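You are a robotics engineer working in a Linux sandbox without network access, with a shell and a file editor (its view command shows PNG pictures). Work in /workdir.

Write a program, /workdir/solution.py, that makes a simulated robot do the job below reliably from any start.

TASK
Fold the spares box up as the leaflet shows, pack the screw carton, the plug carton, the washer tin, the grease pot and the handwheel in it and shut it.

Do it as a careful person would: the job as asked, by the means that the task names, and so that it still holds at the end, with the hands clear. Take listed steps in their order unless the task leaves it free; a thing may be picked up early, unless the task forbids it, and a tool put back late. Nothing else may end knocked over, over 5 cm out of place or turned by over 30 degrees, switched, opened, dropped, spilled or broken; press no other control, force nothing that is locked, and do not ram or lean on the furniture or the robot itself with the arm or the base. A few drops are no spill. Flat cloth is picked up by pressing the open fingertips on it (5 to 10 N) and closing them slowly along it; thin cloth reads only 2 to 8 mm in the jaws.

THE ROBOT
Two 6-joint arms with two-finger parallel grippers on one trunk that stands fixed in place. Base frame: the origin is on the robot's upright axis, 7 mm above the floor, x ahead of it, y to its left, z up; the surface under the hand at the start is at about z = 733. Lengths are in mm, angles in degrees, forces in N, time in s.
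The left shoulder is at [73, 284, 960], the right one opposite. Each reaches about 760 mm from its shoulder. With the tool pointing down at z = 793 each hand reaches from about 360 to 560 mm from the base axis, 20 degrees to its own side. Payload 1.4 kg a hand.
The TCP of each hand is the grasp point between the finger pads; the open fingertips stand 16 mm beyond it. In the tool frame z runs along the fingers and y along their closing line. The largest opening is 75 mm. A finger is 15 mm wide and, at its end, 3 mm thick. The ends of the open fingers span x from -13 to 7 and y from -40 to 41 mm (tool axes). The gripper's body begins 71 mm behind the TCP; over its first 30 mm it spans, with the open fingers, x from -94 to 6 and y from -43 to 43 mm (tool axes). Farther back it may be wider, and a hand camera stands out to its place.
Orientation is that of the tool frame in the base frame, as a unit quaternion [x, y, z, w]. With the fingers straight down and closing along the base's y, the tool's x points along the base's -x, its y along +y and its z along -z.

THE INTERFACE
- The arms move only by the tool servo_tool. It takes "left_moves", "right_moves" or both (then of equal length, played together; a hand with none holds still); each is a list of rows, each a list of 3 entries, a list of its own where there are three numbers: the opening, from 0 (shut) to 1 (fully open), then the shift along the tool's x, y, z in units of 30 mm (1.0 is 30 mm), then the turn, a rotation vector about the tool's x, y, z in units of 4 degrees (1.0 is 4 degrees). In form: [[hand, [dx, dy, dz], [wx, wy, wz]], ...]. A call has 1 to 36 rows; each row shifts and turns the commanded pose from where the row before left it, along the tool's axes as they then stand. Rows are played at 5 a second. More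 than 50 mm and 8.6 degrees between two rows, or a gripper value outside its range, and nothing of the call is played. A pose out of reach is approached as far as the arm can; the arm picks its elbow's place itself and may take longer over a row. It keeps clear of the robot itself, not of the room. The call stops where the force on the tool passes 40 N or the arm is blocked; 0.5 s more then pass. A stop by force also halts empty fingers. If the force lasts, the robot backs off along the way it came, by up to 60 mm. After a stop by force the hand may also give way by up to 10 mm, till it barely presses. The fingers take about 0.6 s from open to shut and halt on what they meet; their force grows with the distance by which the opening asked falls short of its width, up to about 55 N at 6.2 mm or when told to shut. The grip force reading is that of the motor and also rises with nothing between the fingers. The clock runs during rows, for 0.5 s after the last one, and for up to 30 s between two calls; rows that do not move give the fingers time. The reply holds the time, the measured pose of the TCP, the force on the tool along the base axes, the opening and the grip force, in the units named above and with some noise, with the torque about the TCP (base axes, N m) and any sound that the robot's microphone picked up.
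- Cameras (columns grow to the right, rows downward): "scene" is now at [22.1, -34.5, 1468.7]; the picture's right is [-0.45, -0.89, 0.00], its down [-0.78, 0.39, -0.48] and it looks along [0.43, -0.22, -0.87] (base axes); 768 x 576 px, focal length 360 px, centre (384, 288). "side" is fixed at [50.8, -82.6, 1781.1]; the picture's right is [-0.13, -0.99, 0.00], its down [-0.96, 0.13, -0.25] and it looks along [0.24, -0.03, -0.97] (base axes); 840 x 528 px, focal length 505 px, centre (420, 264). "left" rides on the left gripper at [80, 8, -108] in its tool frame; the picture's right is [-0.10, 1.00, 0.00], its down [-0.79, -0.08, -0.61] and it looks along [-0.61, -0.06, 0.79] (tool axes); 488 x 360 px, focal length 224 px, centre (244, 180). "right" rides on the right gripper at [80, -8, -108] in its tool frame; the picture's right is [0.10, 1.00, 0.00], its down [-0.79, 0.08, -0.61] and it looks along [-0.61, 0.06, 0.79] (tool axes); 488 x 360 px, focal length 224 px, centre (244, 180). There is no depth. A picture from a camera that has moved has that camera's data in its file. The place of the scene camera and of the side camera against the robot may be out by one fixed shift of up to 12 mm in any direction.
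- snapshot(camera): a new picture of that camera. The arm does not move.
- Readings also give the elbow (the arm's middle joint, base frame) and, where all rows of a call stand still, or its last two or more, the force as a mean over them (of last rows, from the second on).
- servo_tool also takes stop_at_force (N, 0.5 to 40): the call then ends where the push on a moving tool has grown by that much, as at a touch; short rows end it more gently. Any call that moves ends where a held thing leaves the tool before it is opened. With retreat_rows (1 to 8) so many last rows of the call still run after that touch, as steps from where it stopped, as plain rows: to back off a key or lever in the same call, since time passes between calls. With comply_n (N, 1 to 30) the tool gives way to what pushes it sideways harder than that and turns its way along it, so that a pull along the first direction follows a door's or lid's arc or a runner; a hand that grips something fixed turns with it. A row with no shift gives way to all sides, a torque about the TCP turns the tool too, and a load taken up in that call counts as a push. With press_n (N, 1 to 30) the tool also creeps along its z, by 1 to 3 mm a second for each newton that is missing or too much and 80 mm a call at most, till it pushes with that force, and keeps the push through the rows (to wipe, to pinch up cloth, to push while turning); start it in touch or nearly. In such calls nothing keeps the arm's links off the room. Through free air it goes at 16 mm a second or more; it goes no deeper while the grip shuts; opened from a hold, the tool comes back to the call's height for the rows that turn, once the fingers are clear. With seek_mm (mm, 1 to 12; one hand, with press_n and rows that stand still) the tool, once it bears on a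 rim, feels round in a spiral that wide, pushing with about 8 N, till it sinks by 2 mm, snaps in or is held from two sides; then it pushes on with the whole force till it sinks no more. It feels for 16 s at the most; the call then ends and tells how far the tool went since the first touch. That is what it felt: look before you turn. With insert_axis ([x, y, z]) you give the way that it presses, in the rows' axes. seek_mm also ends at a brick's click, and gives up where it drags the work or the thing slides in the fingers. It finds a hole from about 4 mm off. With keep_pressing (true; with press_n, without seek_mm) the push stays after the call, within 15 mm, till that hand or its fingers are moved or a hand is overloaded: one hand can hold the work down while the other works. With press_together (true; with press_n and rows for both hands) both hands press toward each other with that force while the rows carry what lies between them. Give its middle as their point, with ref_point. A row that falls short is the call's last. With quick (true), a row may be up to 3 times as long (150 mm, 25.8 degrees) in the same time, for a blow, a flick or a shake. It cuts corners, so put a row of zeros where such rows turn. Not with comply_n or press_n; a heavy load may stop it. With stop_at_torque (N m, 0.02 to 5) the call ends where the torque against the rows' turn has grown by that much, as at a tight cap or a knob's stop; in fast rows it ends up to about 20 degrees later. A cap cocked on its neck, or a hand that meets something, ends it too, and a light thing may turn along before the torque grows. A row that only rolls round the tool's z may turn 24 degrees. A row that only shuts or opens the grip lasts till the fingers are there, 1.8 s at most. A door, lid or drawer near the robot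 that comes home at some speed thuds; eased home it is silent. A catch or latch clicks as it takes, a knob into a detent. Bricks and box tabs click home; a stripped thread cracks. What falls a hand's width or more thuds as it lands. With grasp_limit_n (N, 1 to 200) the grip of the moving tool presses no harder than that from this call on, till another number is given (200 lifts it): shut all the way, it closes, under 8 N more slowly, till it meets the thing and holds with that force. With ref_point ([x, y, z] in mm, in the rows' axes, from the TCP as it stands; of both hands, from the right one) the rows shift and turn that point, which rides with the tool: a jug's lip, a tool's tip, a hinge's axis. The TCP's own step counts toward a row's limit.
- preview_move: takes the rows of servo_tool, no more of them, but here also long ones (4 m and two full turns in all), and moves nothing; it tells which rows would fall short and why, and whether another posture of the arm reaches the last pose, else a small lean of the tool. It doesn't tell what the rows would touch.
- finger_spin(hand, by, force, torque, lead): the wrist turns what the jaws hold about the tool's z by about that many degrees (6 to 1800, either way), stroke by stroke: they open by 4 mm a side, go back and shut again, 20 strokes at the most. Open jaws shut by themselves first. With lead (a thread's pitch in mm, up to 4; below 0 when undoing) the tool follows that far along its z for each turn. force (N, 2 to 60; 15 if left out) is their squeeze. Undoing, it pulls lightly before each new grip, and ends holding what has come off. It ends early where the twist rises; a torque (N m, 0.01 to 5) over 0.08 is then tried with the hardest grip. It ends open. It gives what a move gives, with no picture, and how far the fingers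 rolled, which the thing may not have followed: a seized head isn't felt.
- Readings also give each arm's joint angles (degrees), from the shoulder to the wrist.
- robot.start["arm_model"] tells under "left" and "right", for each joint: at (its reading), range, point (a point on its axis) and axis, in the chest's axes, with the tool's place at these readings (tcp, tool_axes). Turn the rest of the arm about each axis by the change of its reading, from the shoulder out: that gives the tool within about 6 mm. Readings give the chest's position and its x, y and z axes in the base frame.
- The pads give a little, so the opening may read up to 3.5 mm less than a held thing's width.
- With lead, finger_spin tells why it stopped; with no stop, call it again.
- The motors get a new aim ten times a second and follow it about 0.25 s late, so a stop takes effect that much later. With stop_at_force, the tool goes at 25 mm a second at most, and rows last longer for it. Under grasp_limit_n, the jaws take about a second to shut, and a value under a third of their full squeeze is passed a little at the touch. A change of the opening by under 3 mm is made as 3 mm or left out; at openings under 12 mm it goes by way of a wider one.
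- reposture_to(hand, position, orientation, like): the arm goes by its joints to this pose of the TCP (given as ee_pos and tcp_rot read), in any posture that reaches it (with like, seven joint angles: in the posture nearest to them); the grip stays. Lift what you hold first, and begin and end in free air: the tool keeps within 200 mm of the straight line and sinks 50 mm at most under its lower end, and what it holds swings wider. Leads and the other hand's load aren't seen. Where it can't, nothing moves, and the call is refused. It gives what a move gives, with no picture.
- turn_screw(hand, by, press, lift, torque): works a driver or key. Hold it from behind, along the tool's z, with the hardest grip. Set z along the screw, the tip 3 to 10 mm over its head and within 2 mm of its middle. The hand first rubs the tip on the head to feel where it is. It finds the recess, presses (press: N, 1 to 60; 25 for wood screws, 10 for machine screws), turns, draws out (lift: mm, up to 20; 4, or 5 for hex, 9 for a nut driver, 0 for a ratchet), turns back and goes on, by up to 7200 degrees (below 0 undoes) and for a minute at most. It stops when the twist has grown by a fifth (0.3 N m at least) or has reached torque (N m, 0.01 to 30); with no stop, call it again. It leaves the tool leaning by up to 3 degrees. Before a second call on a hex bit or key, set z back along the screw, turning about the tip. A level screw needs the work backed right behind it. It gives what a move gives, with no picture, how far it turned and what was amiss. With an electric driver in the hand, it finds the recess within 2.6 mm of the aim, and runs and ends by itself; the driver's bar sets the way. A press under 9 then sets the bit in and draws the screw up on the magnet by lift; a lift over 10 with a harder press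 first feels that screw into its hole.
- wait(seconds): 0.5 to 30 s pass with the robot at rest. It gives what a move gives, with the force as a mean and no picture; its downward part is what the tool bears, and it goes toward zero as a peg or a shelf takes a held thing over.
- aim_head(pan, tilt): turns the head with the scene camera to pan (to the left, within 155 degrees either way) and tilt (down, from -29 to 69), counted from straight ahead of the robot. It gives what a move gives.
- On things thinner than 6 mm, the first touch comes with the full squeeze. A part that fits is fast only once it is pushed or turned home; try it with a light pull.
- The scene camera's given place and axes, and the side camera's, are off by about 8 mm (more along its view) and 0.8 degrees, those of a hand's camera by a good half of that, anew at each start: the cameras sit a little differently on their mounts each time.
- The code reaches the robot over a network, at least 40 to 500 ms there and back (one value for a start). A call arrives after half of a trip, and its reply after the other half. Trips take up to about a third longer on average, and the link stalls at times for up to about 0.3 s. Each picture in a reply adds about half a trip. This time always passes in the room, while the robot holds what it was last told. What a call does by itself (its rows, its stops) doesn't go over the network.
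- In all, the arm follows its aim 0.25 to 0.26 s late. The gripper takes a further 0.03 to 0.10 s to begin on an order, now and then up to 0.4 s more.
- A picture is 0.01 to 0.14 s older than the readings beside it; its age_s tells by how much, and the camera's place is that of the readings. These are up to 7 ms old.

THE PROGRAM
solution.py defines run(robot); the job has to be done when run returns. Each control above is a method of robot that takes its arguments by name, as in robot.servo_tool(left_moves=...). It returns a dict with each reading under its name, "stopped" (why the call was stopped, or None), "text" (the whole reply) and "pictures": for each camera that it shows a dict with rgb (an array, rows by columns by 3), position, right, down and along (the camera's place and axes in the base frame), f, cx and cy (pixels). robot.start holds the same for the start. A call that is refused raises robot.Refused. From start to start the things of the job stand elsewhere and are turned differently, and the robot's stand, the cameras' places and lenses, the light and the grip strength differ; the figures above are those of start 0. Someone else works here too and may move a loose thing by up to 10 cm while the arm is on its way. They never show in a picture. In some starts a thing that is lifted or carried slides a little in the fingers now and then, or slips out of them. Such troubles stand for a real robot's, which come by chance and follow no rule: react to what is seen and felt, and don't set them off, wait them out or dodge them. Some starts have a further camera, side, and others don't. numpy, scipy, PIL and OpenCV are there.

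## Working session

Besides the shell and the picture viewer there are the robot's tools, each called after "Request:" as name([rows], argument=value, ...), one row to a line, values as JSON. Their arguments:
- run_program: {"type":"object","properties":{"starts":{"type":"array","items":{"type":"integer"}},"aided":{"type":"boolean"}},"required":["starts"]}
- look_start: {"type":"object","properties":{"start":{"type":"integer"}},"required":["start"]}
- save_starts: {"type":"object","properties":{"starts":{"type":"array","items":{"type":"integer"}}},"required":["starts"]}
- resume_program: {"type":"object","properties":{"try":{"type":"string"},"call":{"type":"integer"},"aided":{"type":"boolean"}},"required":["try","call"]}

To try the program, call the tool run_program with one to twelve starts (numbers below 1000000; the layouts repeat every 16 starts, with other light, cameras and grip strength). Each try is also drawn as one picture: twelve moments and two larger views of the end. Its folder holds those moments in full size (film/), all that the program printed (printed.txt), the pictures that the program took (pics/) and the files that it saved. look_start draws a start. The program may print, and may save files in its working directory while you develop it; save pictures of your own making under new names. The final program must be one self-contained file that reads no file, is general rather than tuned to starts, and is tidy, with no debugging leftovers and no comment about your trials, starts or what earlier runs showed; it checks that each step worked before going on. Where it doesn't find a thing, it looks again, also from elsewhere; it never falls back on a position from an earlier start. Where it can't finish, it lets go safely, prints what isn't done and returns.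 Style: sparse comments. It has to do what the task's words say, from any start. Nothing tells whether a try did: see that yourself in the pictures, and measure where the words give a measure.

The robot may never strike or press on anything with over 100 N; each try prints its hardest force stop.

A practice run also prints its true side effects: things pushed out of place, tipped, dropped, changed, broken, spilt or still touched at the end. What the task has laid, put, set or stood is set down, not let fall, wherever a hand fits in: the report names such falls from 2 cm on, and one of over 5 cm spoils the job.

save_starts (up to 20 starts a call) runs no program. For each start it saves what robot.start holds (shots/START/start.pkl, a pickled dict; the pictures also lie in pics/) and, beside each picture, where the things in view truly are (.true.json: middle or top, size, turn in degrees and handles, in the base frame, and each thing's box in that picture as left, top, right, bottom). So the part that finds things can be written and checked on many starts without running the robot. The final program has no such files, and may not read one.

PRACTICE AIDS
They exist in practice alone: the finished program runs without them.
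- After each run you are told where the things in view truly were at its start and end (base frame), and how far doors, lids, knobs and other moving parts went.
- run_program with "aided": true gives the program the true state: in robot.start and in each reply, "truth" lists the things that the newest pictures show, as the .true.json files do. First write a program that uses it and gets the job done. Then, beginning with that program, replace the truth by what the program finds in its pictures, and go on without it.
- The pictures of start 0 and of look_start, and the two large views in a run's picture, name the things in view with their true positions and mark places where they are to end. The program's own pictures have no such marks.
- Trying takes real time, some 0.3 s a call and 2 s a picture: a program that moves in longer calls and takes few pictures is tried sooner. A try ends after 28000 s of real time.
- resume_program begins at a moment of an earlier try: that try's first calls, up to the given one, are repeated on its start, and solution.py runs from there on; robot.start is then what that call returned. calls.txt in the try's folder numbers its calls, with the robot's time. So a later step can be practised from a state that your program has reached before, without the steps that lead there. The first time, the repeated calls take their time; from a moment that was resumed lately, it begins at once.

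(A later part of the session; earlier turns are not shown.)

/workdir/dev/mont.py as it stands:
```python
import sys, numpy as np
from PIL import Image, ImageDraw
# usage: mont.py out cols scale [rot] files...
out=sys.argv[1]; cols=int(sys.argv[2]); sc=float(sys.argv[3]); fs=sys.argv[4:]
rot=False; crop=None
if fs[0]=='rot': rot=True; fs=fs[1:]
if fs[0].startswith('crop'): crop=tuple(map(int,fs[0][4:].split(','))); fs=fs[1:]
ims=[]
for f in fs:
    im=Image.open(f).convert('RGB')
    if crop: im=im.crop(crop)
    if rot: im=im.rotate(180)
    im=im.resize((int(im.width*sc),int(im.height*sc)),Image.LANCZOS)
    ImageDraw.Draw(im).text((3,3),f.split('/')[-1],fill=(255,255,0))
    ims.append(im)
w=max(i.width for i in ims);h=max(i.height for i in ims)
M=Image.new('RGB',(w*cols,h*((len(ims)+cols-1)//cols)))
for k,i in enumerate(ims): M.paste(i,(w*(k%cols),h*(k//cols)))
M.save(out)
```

View /workdir/runs/101_start12/film.png

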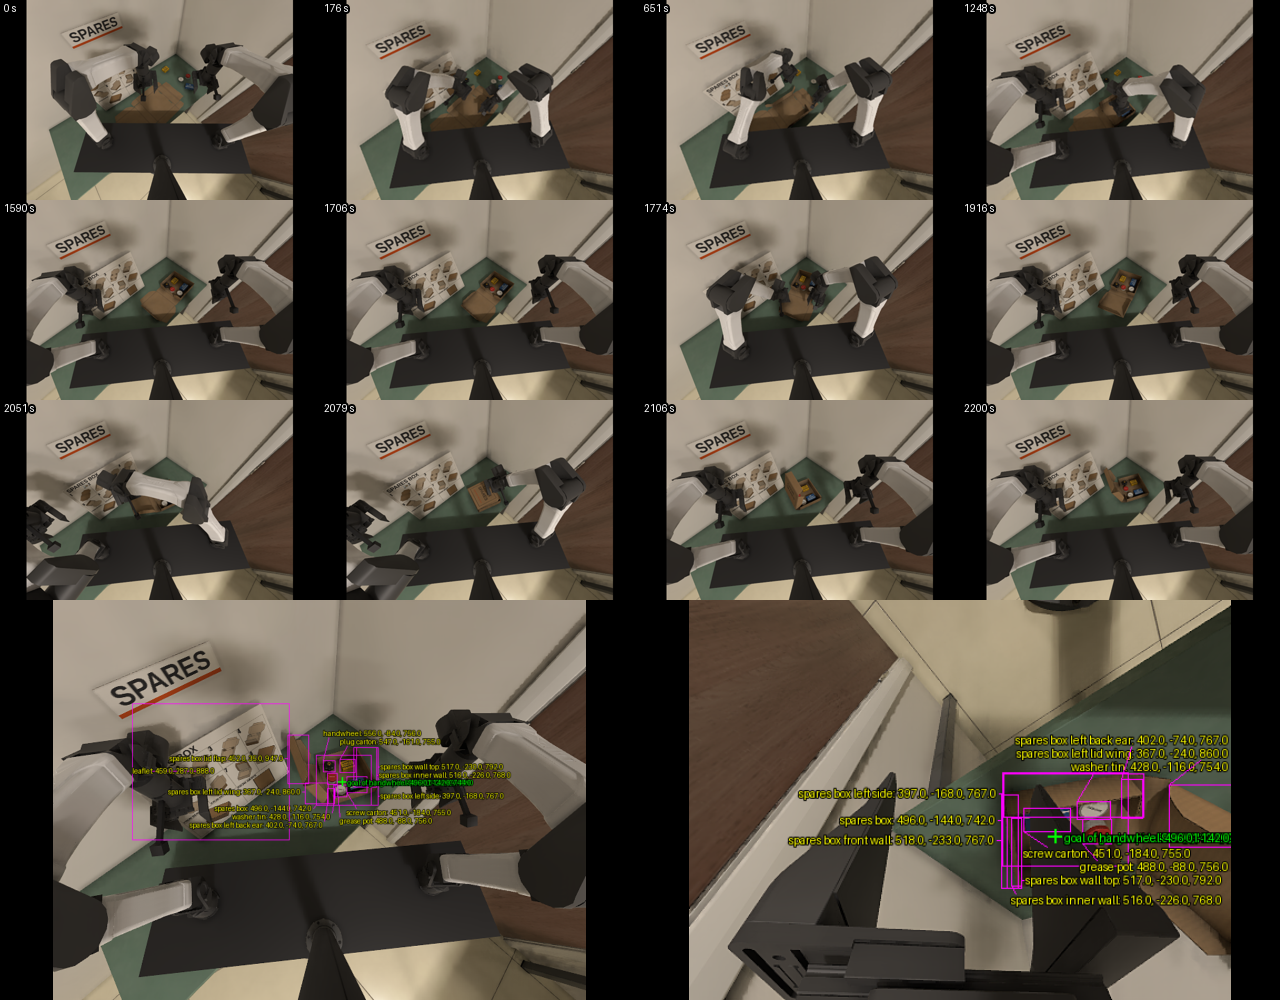

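```bash
cd /workdir; ls v | head -30; ls runs/00[2-5]_start0/pics | grep png | tr '\n' ' ' | cut -c1-600
```

```text
a.png
b.png
m.png
s12.png
s19.png
s26.png
s5.png
scene0.png
scene1.png
scene2.png
scene3.png
side0.png
top16.png
000_left.png 000_right.png 000_scene.png 000_side.png 003_left.png 006_left.png 010_left.png 013_left.png 016_left.png 020_left.png 023_left.png 027_left.png 030_left.png 036_left.png 038_scene.png 039_side.png 000_left.png 000_right.png 000_scene.png 000_side.png 002_left.png 004_left.png 007_left.png 011_right.png 013_right.png 018_scene.png 019_side.png 021_scene.png 022_side.png 024_scene.png 025_side.png 028_scene.png 029_side.png 000_left.png 000_right.png 000_scene.png 000_side.png 002_right.png 005_left.png 008_left.png 010_left.png 013_left.png 016_left.png 018_left.png 021_left.png 0
```

```bash
cd /workdir; python3 dev/mont.py v/a.png 2 1.3 runs/002_start0/pics/0{10,13,20,27}_left.png
```

```text
(no output)
```

View /workdir/v/a.png

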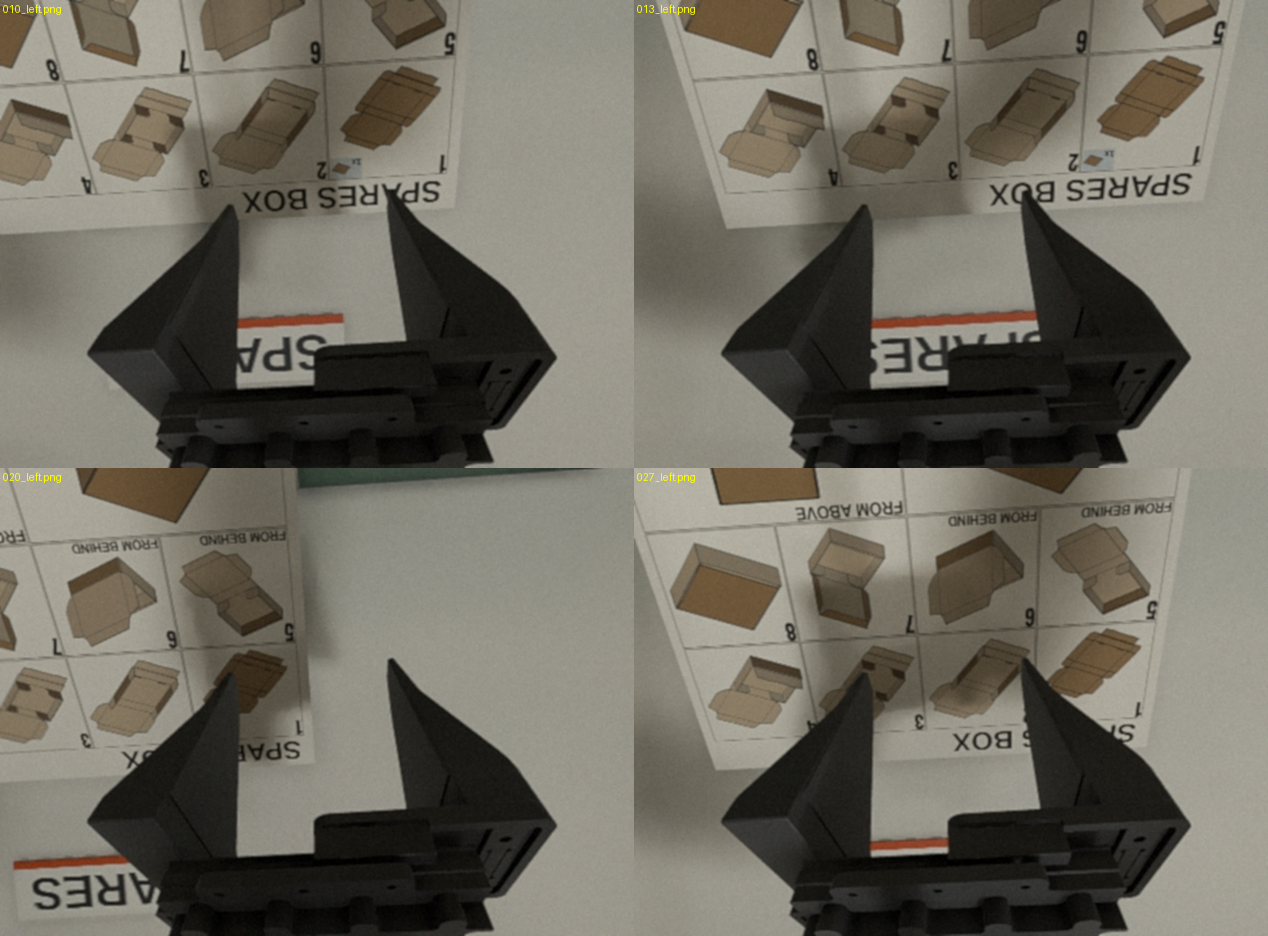

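```bash
cd /workdir && wc -l src/*.py && cat src/h_lid.py && cat src/i_run.py
```

```text
   162 src/a_kin.py
   100 src/b_box.py
   366 src/c_rig.py
   546 src/d_see.py
   229 src/e_plan.py
   273 src/f_fold.py
   140 src/g_pack.py
    85 src/h_lid.py
    16 src/i_run.py
   116 src/x_practice.py
  2033 total


# ---------------------------------------------------------------- the lid

FREE_SPOTS = [(0, -35), (-15, -45), (15, -45), (-60, 5), (60, 5), (-55, -40), (55, -40)]


def swung(box, angle):
    """The box with its lid so far from flat. The lid's own crease only gives once the back wall stands."""
    wall = min(angle - max(0.12 * angle, box.angles["lid"]), 88)
    return box.folded({"back wall": wall, "lid": angle - wall})


def swing(box):
    return box.angles["back wall"] + box.angles["lid"]


def lid_sweeps(box):
    return [swung(box, angle).angles for angle in (8, 16, 24, 34, 50, 70, 90) if angle > swing(box)]


def hoist_lid(rig, name):
    """Lifts the lid by its flap till the back wall's crease has given, and lowers it to where it rests."""
    def steps(way, angles=(12, 25, 40, 55, 72, 55, 40, 20)):
        first, *rest = (pinch(swung(rig.box, angle), "lid flap", way, 84 - angle).but(speed=50) for angle in (swing(rig.box), *angles))
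        a, b = pinch(rig.box, "lid flap", way).but(R=first.R, width=44), rest[-1].but(width=36, hold=3)
        return [a.shifted(55 * Z), a, first.but(hold=6), *rest, b, b.shifted(55 * Z, hold=0)]

    def ways(box):
        return [each_way(lambda way: steps(way, (40, 72, 20)), (-40, 0, 40))], (*presses(box, FREE_SPOTS, 14), swung(box, 72).angles)

    with working(rig, ways, lid_sweeps(rig.box)) as (hand, way):
        rig.move(hand, steps(way), 25)
        rig.box = rig.box.folded({name: 20})


def push_steps(box, way, count):
    """Shut fingers come down behind the lid and push it on round its creases."""
    (x, R), steps = way, []
    for angle in np.linspace(swing(box), 122, count):
        o, M = swung(box, angle).pose("lid")
        p = o + M @ (x, 313, 0) - 30 * Z if angle < 90 else o + M @ (x, 283, 0)
        steps.append(Step(p + np.interp(angle, (100, 150), (7, 0)) * box.axes[:, 1], box.axes @ R, 0, lowest(R)))
    behind = steps[0].shifted(22 * box.axes[:, 1])
    return [behind.shifted(100 * Z), behind, *steps]


def crease_lid(rig, name):
    def ways(box):
        options = []
        for x, yaw, pitch, roll in product((-50, 0, 50), range(0, 360, 30), (-20, 0), (-25, 0, 25)):
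            R = rot(X, pitch) @ rot(Y, roll) @ leaning(yaw)
            if R[1, 0] < 0.1:
                options += [Option(hand, push_steps(box, (x, R), 3), abs(x) / 25 + abs(roll) / 10, (x, R)) for hand in HANDS]
        return [options], (*presses(box, FREE_SPOTS, 14), swung(box, 118).angles)

    with working(rig, ways, lid_sweeps(rig.box)) as (hand, way):
        steps = push_steps(rig.box, way, 9)
        rig.move(hand, steps + steps[-2:3:-1] + [steps[4].shifted(25 * rig.box.axes[:, 1])])
        rig.box = rig.box.folded({"back wall": 40, name: 10})


def shut_steps(box, way, count):
    """The rear fingertip brings the lid down till the front one can tuck the flap in, and then the rest of the way."""
    hinge, steps = Hinge(box, "back wall", way), []
    for angle in np.linspace(swing(box), 161, count):
        lid = swung(box, angle)
        p = Hinge(lid, "lid", way).point(lid.angles["lid"], np.interp(angle, (60, 100, 130), (173, 143, 135)))
        steps.append(hinge.step(p - Z * np.interp(angle, (60, 100), (30, 0)), np.interp(angle, (110, 160), (0, 8)), OPEN))
    behind = steps[0].shifted(20 * box.axes[:, 1])
    return [behind.shifted(90 * Z), behind, *steps] + [
        hinge.step(box.at(-way[0], y, z), roll, OPEN, -1, speed=20)
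        for y, z, roll in ((-95, 79, 8), (-85, 75, 8), (-75, 71, 8), (-76, 58, 5), (-90, 62, 0), (-100, 63, -10))]


def shut_lid(rig, name):
    work, _ = arrange(rig, lambda box: [(each_way(lambda way: shut_steps(box, way, 3), (-30, 0, 30)), ALL_CARD, {"back wall": 0, name: 0})], lid_sweeps(rig.box))
    hand = work.hand
    approach(rig, hand, work.steps)
    steps = shut_steps(rig.box, work.way, 10)
    rig.move(hand, steps[:-6])
    save(rig, 'near')
    rig.guide(hand, steps[-6:], 3, (6, 6, 6))
    rig.move(hand, [steps[-1].but(push=-8 * Z, hold=3), steps[-1], steps[-1].shifted(120 * Z)])
    rig.box = rig.box.folded({"back wall": 90, name: 90})


# ---------------------------------------------------------------- the job

JOB = [
    (fold_sides,),
    *((fold, f"{side} {end} ear", 72, turn_in) for end, side in product(("front", "back"), ("left", "right"))),
    (fold, "wall top", 12, raise_front),
    (fold, "inner wall", 80, lock_front),
    (pack_all,),
    (fold, "lid flap", 58, turn_up),
    *((fold, wing, 85, turn_up) for wing in WINGS),
    (fold, "back wall", 10, hoist_lid),
    (fold, "lid", 4, crease_lid),
    (fold, "lid", 80, shut_lid),
]
```

```bash
cd /workdir && cat src/b_box.py && cat src/c_rig.py
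```

```text
# ---------------------------------------------------------------- the box

CARD = 3.0


def blank_panels():
    """For each panel: its parent, a point of its crease, the way out from the parent and its outline when flat."""
    def band(x0, y0, x1, y1):
        return [(-x0, y0), (x0, y0), (x1, y1), (-x1, y1)]

    panels = {
        "base": (None, (0, 0), 0, band(101.5, -91.5, 101.5, 91.5)),
        "front wall": ("base", (0, -91.5), -90, band(101.5, -91.5, 101.5, -140.8)),
        "wall top": ("front wall", (0, -140.8), -90, band(97, -140.8, 97, -147.4)),
        "inner wall": ("wall top", (0, -147.4), -90, band(97, -147.4, 97, -192)),
        "back wall": ("base", (0, 91.5), 90, band(101.5, 91.5, 101.5, 140.5)),
        "lid": ("back wall", (0, 140.5), 90, band(96.5, 140.5, 96.5, 314.5)),
        "lid flap": ("lid", (0, 314.5), 90, band(92, 314.5, 80, 356.5)),
    }
    for name, s in (("left", -1), ("right", 1)):
        def mirrored(points, t=1):
            return [(s * x, t * y) for x, y in points]

        panels[name + " side"] = ("base", (101.5 * s, 0), 90 - 90 * s, mirrored([(101.5, -88), (150.5, -88), (150.5, 88), (101.5, 88)]))
        panels[name + " lid wing"] = ("lid", (96.5 * s, 228), 90 - 90 * s, mirrored(
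            [(96.5, 146), (111, 155), (123, 167), (132, 180.5), (138, 194), (138, 295.5), (96.5, 309.5)]))
        for end, t in (("front", -1), ("back", 1)):
            panels[f"{name} {end} ear"] = (name + " side", (126.5 * s, 88 * t), 90 * t, mirrored(
                [(104, 88), (148.6, 88), (148.6, 127), (139, 146), (104, 146)], t))
    return {name: (parent, np.array([*at, CARD / 2]), way, np.c_[outline, np.full(len(outline), CARD / 2)])
            for name, (parent, at, way, outline) in panels.items()}


PANELS = blank_panels()
SIDES = ("right side", "left side")
WINGS = ("right lid wing", "left lid wing")


def borne_by(names):
    """These panels and all that hang on them."""
    names = set(names)
    for name, (parent, *_) in PANELS.items():
        if parent in names:
            names.add(name)
    return names


class Box:
    """The place of the box and the angles of its creases. Its x points to the right side, its y to the back."""

    def __init__(self, centre, yaw, angles=None):
        self.centre, self.yaw, self.axes = np.array(centre, float), yaw, rot(Z, yaw)
        self.angles, self.poses = dict(angles or dict.fromkeys(PANELS, 0.0)), {"base": (self.centre, self.axes)}

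    def moved(self, centre, yaw):
        return Box(centre, yaw, self.angles)

    def folded(self, angles):
        return Box(self.centre, self.yaw, {**self.angles, **angles})

    def at(self, x, y, z):
        return self.centre + self.axes @ (x, y, z)

    def distance(self, other):
        return np.linalg.norm(np.r_[(other.centre - self.centre)[:2], 2.5 * (other.yaw - self.yaw)])

    def holds(self, p):
        return np.abs((p - self.centre) @ self.axes[:, :2]).max() < 95

    def pose(self, name):
        """Shift and turn that take a panel from the flat drawing to where it is."""
        if name not in self.poses:
            parent, pivot, way, _ = PANELS[name]
            o, M = self.pose(parent)
            turn = rot(heading(way - 90), self.angles[name])
            self.poses[name] = o + M @ (pivot - turn @ pivot), M @ turn
        return self.poses[name]

    def crease(self, name):
        """A crease's middle and axes: x out of the parent panel, y along the crease, z to the inside of the box."""
        parent, pivot, way, _ = PANELS[name]
        o, M = self.pose(parent)
        return o + M @ pivot, M @ rot(Z, way)

    def outline(self, name):
        o, M = self.pose(name)
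        return o + PANELS[name][3] @ M.T

    def blocks(self, without=()):
        return [block(*self.pose(name), flat.min(0) - Z * CARD / 2, flat.max(0) + Z * CARD / 2)
                for name, (_, _, _, flat) in PANELS.items() if name not in without]

    def hides(self, eye, points):
        hidden = np.zeros(len(points), bool)
        for middle, axes, half in self.blocks():
            a, b = (eye - middle) @ axes, (points - middle) @ axes
            crossing = a + (b - a) * a[2] / (a[2] - b[:, 2:] + 1e-9)
            hidden |= (a[2] * b[:, 2] < 0) & (np.abs(b[:, 2]) > 0.5) & (np.abs(crossing) < half).all(1)
        return hidden

# ---------------------------------------------------------------- moving the arms

LAG = np.array([0.28, 0.68, 0.5, 0.45, 0.45, 0.43])
BACKLASH = np.array([0.15, 0.03, 0.02, 0.02, 0.06, 0.05])
STIFFNESS = np.array([80, 80, 80, 10, 10, 10]) * 1e3
FLEX = np.array([0.4, 0.45, 0.05])
HOME = np.array([0.0, -8.0, 118.0, 70.0, 90.0, 0.0])
PARKS = np.array([(pan, *bent, 90.0, 0.0) for bent in (HOME[1:4], (-30, 115, 80)) for pan in (-45, -25, -65, -85, -5)])
RADII = arm_balls("left", HOME[None], 0)[1]
BULK = [22, 24, 28, 30, 31, 32, 35, 36, 37, 38]


class Step:
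    """A waypoint: the tool's point `at` comes to p, turned as R, and pushes there with the force `push`."""

    def __init__(self, p, R, width, at=TIP, push=0 * Z, speed=60.0, hold=0):
        self.p, self.R, self.width, self.at, self.push, self.speed, self.hold = p, R, width, at, push, speed, hold

    def but(self, **changes):
        return Step(**{**vars(self), **changes})

    def shifted(self, shift, **changes):
        return self.but(p=self.p + shift, **changes)


class Option:
    """One way for a hand to do something, given by its key steps. It makes the first `alone` before the other hand comes."""

    def __init__(self, hand, steps, cost=0.0, way=None, alone=0):
        self.hand, self.steps, self.cost, self.way, self.alone = hand, steps, cost, way, alone
        self.columns = [np.array([getattr(step, key) for step in steps]) for key in ("p", "R", "width", "at", "push")]
        self.merit, self.balls = -np.inf, None


class Build:
    """How an arm differs from its drawing: in its joints' zeros and play, at its shoulder and at its tool."""

    def __init__(self, hand, errors):
        zeros, play, shift, tilt, self.tool = np.split(errors, (6, 12, 15, 17))
        shoulder = np.array([60.0, 300.0 * SIDE[hand], 960.0])
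        self.hand, self.offsets, self.tilt = hand, zeros + play, turned([*tilt, 0])
        self.shift = shift + shoulder - self.tilt @ shoulder

    def angles(self, q):
        return q + self.offsets + sag(self.hand, q + self.offsets)

    def pose(self, q):
        p, R = frames(self.hand, self.angles(q))[2:]
        return (p + R @ self.tool) @ self.tilt.T + self.shift, self.tilt @ R

    def joints(self, p, R):
        R = self.tilt.T @ R
        q = ik(self.hand, (p - self.shift) @ self.tilt - R @ self.tool, R)
        return q - self.offsets - sag(self.hand, q)

    def balls(self, q, width):
        centres, radii = arm_balls(self.hand, self.angles(q), width, self.tool)
        return centres @ self.tilt.T + self.shift, radii


class Arm:
    """One arm: its readings and what it has been told."""

    def __init__(self, name, reply):
        self.name = name
        self.build, self.doubt = Build(name, np.zeros(20)), 30.0
        self.read(reply)
        self.width, self.astray = self.opening, False
        self.rebase(self.q)

    def read(self, reply):
        self.q = ik(self.name, np.array(reply[self.name + "_ee_pos"]), Rot.from_quat(reply[self.name + "_tcp_rot"]).as_matrix())
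        self.opening = reply[self.name + "_opening"]
        self.force = np.array(reply.get(self.name + "_mean force", reply[self.name + "_ft_force"]))

    def rebase(self, told):
        self.aim, self.told = self.q, told
        self.push, self.lead = np.zeros(3), np.zeros(6)

    def posture(self):
        return self.q - BACKLASH * self.lead / LAG

    def pose(self, q=None, at=0 * Z):
        p, R = self.build.pose(self.posture() if q is None else q)
        return p + R @ at, R

    def reached(self, step):
        """Where a step's point truly is: under a push the hand also bends in a way that isn't read."""
        p, R = self.pose(at=step.at)
        return p - R @ (FLEX * (step.push @ R))

    def joints(self, p, R):
        return self.build.joints(p, R)

    def postures(self, steps):
        return np.reshape([self.joints(step.p - step.R @ step.at, step.R) for step in steps], (-1, 6))

    def strain(self, q, at, push):
        """How far the soft joints must be told beyond q to push with this force."""
        points, axes, p, R = frames(self.name, q + self.build.offsets)
        levers = np.cross(axes, (p + np.einsum("...ij,...j", R, at))[..., None, :] - points)
        return np.degrees(np.einsum("...ij,...j", levers, push) / STIFFNESS)

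    def rows(self, steps):
        """The joint angles to be told, the opening and the push, for each fifth of a second."""
        rows = []
        for step in steps:
            p0, R0 = self.pose(self.aim, step.at)
            turn = Rot.from_matrix(R0.T @ step.R).as_rotvec(degrees=True)
            n = 1 + int(max(np.linalg.norm(step.p - p0) * 5 / step.speed, np.linalg.norm(turn) / 5,
                            np.abs(self.postures([step]) - self.aim).max() / 5, np.linalg.norm(step.push - self.push) / 4))
            t = np.arange(1, n + 1) / n
            R = R0 @ turned(np.outer(t, turn))
            aims = self.joints(p0 + np.outer(t, step.p - p0) - R @ step.at, R)
            rows += self.follow(aims, step.width, step.at, self.push + np.outer(t, step.push - self.push))
            rows += rows[-1:] * step.hold
        return rows

    def follow(self, aims, width, at=TIP, pushes=0 * Z):
        rows, pushes = [], np.broadcast_to(pushes, (len(aims), 3))
        for aim, push, strain in zip(aims, pushes, self.strain(aims, at, pushes)):
            self.lead = np.clip(self.lead + 2.0 * (aim - self.aim), -LAG, LAG)
            self.aim, self.push, self.width = aim, push, width
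            rows.append((np.clip(aim + self.lead + strain, Q_LOW, Q_HIGH), width, push))
        return rows


class Rig:
    """Both arms and what stands round them."""

    def __init__(self, robot):
        self.robot = robot
        self.arms = {hand: Arm(hand, robot.start) for hand in HANDS}
        self.box, self.bench, self.walls, self.spares, self.packed = None, [], [], {}, []
        self.hold, self.heard, self.eyes = None, "", Eyes(self)

    def play(self, rows, **options):
        moves, tolds = {hand: [] for hand in rows}, []
        for row in zip(*rows.values()):
            for parts in range(1, 40):
                line = np.linspace([self.arms[hand].told for hand in rows], [told for told, _, _ in row], parts + 1)
                _, _, p, R = map(np.array, zip(*map(frames, rows, line.swapaxes(0, 1))))
                shifts = np.einsum("hnji,hnj->hni", R[:, :-1], np.diff(p, axis=1)) / 30
                turns = np.array([Rot.from_matrix(each[:-1].transpose(0, 2, 1) @ each[1:]).as_rotvec(degrees=True) for each in R]) / 4
                if np.linalg.norm(shifts, axis=2).max() < 1.5 and np.linalg.norm(turns, axis=2).max() < 2.1:
                    break
            tolds += list(line[1:])
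            for hand, (told, width, _), *own in zip(rows, row, shifts.tolist(), turns.tolist()):
                moves[hand] += [[min(width / OPEN, 1.0), shift, turn] for shift, turn in zip(*own)]
                self.arms[hand].told = told
        for k in range(0, len(tolds), 36):
            reply = self.robot.servo_tool(**{hand + "_moves": own[k:k + 36] for hand, own in moves.items()}, **options)
            self.heard += reply["text"]
            for arm in self.arms.values():
                arm.read(reply)
            stopped, short = reply["stopped"], re.findall(r"out of reach.*?row (\d+)", reply["text"])
            if stopped or short:
                # The next rows count from where a stop has left the hand, or from the row that fell short.
                for arm, told in zip(map(self.arms.get, rows), tolds[k + min(map(int, short), default=0) - 1]):
                    arm.rebase(arm.q if stopped else told)
                    arm.astray = True
                if stopped and "left the tool" in stopped:
                    return self.play({hand: own[-1:] * 3 for hand, own in rows.items()}, **options)
                log([reply[key] for key in reply if "out of reach" in key])
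                raise Failed(f"the arms were stopped: {stopped or 'out of reach'}")

    def move(self, hand, steps, grip=None):
        """A hand that holds the box down meanwhile leans against this one's push."""
        rows = {hand: self.arms[hand].rows(steps)}
        if self.hold and steps:
            holder, step, pushes = self.arms[self.hold.hand], self.hold.steps[-1], np.array([push for _, _, push in rows[hand]])
            pushes = step.push - pushes * (1, 1, 0) * np.interp(pushes[:, 2:], (-14, -5), (0, 0.6))
            rows[holder.name] = holder.follow(np.tile(holder.aim, (len(pushes), 1)), step.width, step.at, pushes)
        self.play(rows, **({"grasp_limit_n": grip} if grip else {}))

    def guide(self, hand, steps, near, most=(4, 4, 14)):
        """Makes the steps one by one, pushing harder while the hand lags. Returns how far it falls short in the end."""
        more = np.zeros(3)
        for step in steps:
            for _ in range(4):
                told = step.but(push=step.push + more)
                self.move(hand, [told])
                off = step.p - self.arms[hand].reached(told)
                more = np.clip(more + off * (0.1, 0.1, 0.35), np.negative(most), most)
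                if np.linalg.norm(off) < near:
                    break
            log_step(self, hand, told, off)
        return off

    def room(self, hand, aims, told, widths, touching=(), box=None):
        """The room that is left in each posture beyond what is needed, and its balls, as told and as they truly lie.

        The fingers' ends may touch the things that are named."""
        arm, box = self.arms[hand], box or self.box
        true, radii = arm.build.balls(aims, widths)
        balls = arm_balls(hand, told, widths)[0]
        room = 4 * (np.minimum(np.minimum(aims, told) - Q_LOW, Q_HIGH - np.maximum(aims, told)).min(1) - 2)
        packed = [(box.at(*middle), box.axes @ axes, half) for middle, axes, half in self.packed]
        every = self.bench + packed + (box.blocks() if box else []) + [spare.block() for spare in self.spares.values()]
        others = (self.walls + self.bench * ("bench" not in touching) + packed + (box.blocks(touching) if box else [])
                  + [spare.block() for name, spare in self.spares.items() if name not in touching])
        for centres, part, blocks, needed, weight in (
                (balls, slice(-11), TRUNK, 6, 1), (true, slice(PADS * ("walls" in touching), None), self.walls, 12 + arm.doubt, 1),
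                (true, slice(PADS, -11), every, 5 + arm.doubt, 1.5), (true, slice(PADS), others, 1 + arm.doubt, 3)):
            live = room > -25
            gaps = block_gaps(centres[live, part], radii[part], blocks)
            room[live] = np.minimum(room[live], weight * (gaps.min(1) - needed))
        return room, np.stack([balls, true], 1)

    def inland(self, points):
        """How far points lie from the bench's near edge."""
        middle, axes, half = self.bench[0]
        return (points - middle) @ axes[:, 0] + half[0]

    def apart(self, hand, balls):
        """The room to spare between postures of one arm and the other arm as it stands."""
        other = self.arms[OTHER[hand]]
        told, true = arm_balls(other.name, other.told[None], other.width)[0], other.build.balls(other.q[None], other.width)[0]
        return arm_gaps(balls, np.stack([told, true], 1)[None])[:, 0]

    def rate(self, options, touching=(), box=None):
        """Those of the options, each of as many steps, that can be carried out: the best first.

        If the box that is given lies elsewhere than the true one, they are moved along with it."""
        rated, box = [], box or self.box
        turn = box.axes @ self.box.axes.T
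        for hand, arm in self.arms.items():
            own = [option for option in options if option.hand == hand]
            if not own:
                continue
            p, R, width, at, push = map(np.array, zip(*(option.columns for option in own)))
            p, R, push = (p - self.box.centre) @ turn.T + box.centre, turn @ R, push @ turn.T
            aims = arm.joints(p - np.einsum("...ij,...j", R, at), R)
            reached = ((aims > Q_LOW) & (aims < Q_HIGH)).all((1, 2)) & (np.ptp(aims, axis=1).max(1) < 130)
            kept = np.flatnonzero(reached & ((self.inland(p) > 15) | (push[..., 2] > -4)).all(1))
            if not len(kept):
                continue
            aims, width, at, push = aims[kept], width[kept], at[kept], push[kept]
            told = aims + arm.strain(aims, at, push)
            room, balls = self.room(hand, aims.reshape(-1, 6), told.reshape(-1, 6), width.ravel(), touching, box)
            for k, least, own_balls in zip(kept, room.reshape(width.shape).min(1), balls.reshape(width.shape + balls.shape[1:])):
                if least > -2:
                    own[k].merit, own[k].balls = merit(least) - own[k].cost, own_balls[own[k].alone:]
                    rated.append(own[k])
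        return sorted(rated, key=lambda option: -option.merit)

    def pair(self, works, holds):
        """The best of the rated options for a hand that works and one that holds against it, and their merit."""
        best, top = (None, None), -np.inf
        for hand in HANDS:
            own = [option for option in holds if option.hand != hand][:600]
            if not own:
                continue
            merits, spots, balls = map(np.array, zip(*((hold.merit, hold.steps[1].p, hold.balls[1:3]) for hold in own)))
            for work in [option for option in works if option.hand == hand][:30]:
                hardest = max(work.steps, key=lambda step: np.hypot(*step.push[:2]))
                totals = work.merit + merits - (np.cross(spots - hardest.p, hardest.push)[:, 2] / 150) ** 2
                left = np.flatnonzero(totals > top)
                bounds = totals[left] + merit(arm_gaps(work.balls, balls[left], BULK).min(0))
                for bound, k in sorted(zip(bounds, left), reverse=True):
                    if bound <= top:
                        break
                    total = totals[k] + merit(arm_gaps(work.balls, balls[k:k + 1]).min())
                    if total > top:
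                        best, top = (work, own[k]), total
        return *best, top

    def route(self, hand, goal, width):
        """Joint angles along a free way to the goal, or None."""
        arm = self.arms[hand]

        def room(aims):
            left, balls = self.room(hand, aims, aims, max(width, arm.opening))
            return np.minimum(left - 8, self.apart(hand, balls))

        def line(a, b):
            far = np.linalg.norm(arm.pose(a)[0] - arm.pose(b)[0])
            return np.linspace(a, b, 2 + int(max(np.abs(b - a).max() / 3.5, far / 14)))[1:]

        ends = np.array([arm.aim, goal])
        p, R = arm.pose(ends)
        rng = np.random.default_rng(0)
        nodes = [ends, HOME[None]] + [arm.joints(p + Z * up, R) for up in (30, 70, 130)]
        nodes += [arm.joints(p + rng.normal((0, 0, 60), 50), R) for _ in range(15)]
        nodes += [rng.dirichlet((1, 1, 0.5), 60) @ np.vstack([ends, HOME]) + rng.normal(0, 14, (60, 6))]
        nodes = np.vstack(nodes)
        free = room(nodes)
        keep = np.r_[True, True, free[2:] > 0]
        nodes, slack = nodes[keep], np.minimum(free[keep] - 2, 0)
        cost = np.linalg.norm((nodes[:, None] - nodes) * (1, 1, 1, 0.6, 0.6, 0.3), axis=2) + 8
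        checked = set()
        for _ in range(250):
            before = dijkstra(cost, indices=1, return_predecessors=True)[1]
            if before[0] < 0:
                break
            way = [0]
            while way[-1] != 1:
                way.append(before[way[-1]])
            for a, b in zip(way, way[1:]):
                aims = line(nodes[a], nodes[b])
                k = np.arange(1, len(aims) + 1)
                if (a, b) not in checked and (room(aims) < np.minimum(np.minimum(slack[a] + k, slack[b] + len(k) - k), 0)).any():
                    cost[a, b] = cost[b, a] = 0
                    break
                checked.add((a, b))
            else:
                return np.vstack([line(nodes[a], nodes[b])[::-2][::-1] for a, b in zip(way, way[1:])])
        return None

    def go(self, hand, goal, width):
        aims = self.route(hand, goal, width)
        if aims is None:
            raise Failed(f"there is no free way for the {hand} arm")
        arm = self.arms[hand]
        self.play({hand: arm.follow(aims, width)})
        if arm.astray or (np.abs(arm.q - arm.told) > 3).any():
            log('DRIFT', hand, (arm.q - arm.told).round(1))
            p, R = frames(hand, arm.told)[2:]
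            with suppress(self.robot.Refused):
                arm.read(self.robot.reposture_to(hand=hand, position=list(p), orientation=list(Rot.from_matrix(R).as_quat())))
                arm.astray = False

    def travel(self, hand, step):
        self.go(hand, self.arms[hand].postures([step])[0], step.width)

    def park(self, *hands, clear_of=None):
        for hand in hands:
            room, balls = self.room(hand, PARKS, PARKS, OPEN)
            if clear_of is not None:
                room = np.minimum(room, arm_gaps(balls, clear_of[None])[:, 0] / 3)
            aim = PARKS[np.minimum(room, 20).argmax()]
            if np.abs(self.arms[hand].aim - aim).max() > 2:
                self.go(hand, aim, self.arms[hand].width)

    def make_way(self, hand, steps):
        """Parks the other arm clear of these steps."""
        aims = self.arms[hand].postures(steps)
        self.park(OTHER[hand], clear_of=self.room(hand, aims, aims, OPEN)[1])

    def let_go(self):
        """Eases the hands off whatever they touch, the one that holds last, and takes them away."""
        hands = sorted(HANDS, key=lambda hand: bool(self.hold) and hand == self.hold.hand)
        self.hold = None
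        for arm in map(self.arms.get, hands):
            with suppress(Failed):
                if self.room(arm.name, arm.q[None], arm.q[None], arm.opening)[0][0] < 10:
                    here = Step(*arm.pose(at=TIP), min(arm.opening + 20 * (arm.opening > arm.width + 0.5), OPEN), speed=40)
                    self.move(arm.name, [here.but(width=arm.width), here.but(hold=4)])
                    ways = [here.shifted(50 * unit(Z * up - here.R[:, 2])) for up in (0, 1, 4)]
                    aims = arm.postures(ways)
                    self.move(arm.name, [ways[self.room(arm.name, aims, aims, here.width)[0].argmax()]])
                self.park(arm.name)


def arm_gaps(a, b, part=slice(None)):
    """The room between each posture a of one arm and each series of postures b of the other.

    It is the least of that as they are told, as they lie, and if the first slips to where it is told."""
    flat = b.reshape(-1, *b.shape[2:])
    gaps = [ball_gaps(a[:, i, part], flat[:, k, part], RADII[part]) - needed for i, k, needed in ((0, 0, 14), (1, 1, 12), (0, 1, 8))]
    return np.reshape(gaps, (3, len(a), *b.shape[:2])).min((0, 3))


def merit(room):
    return np.where(room > -2, -25 * np.exp(-room / 14), -np.inf)
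```

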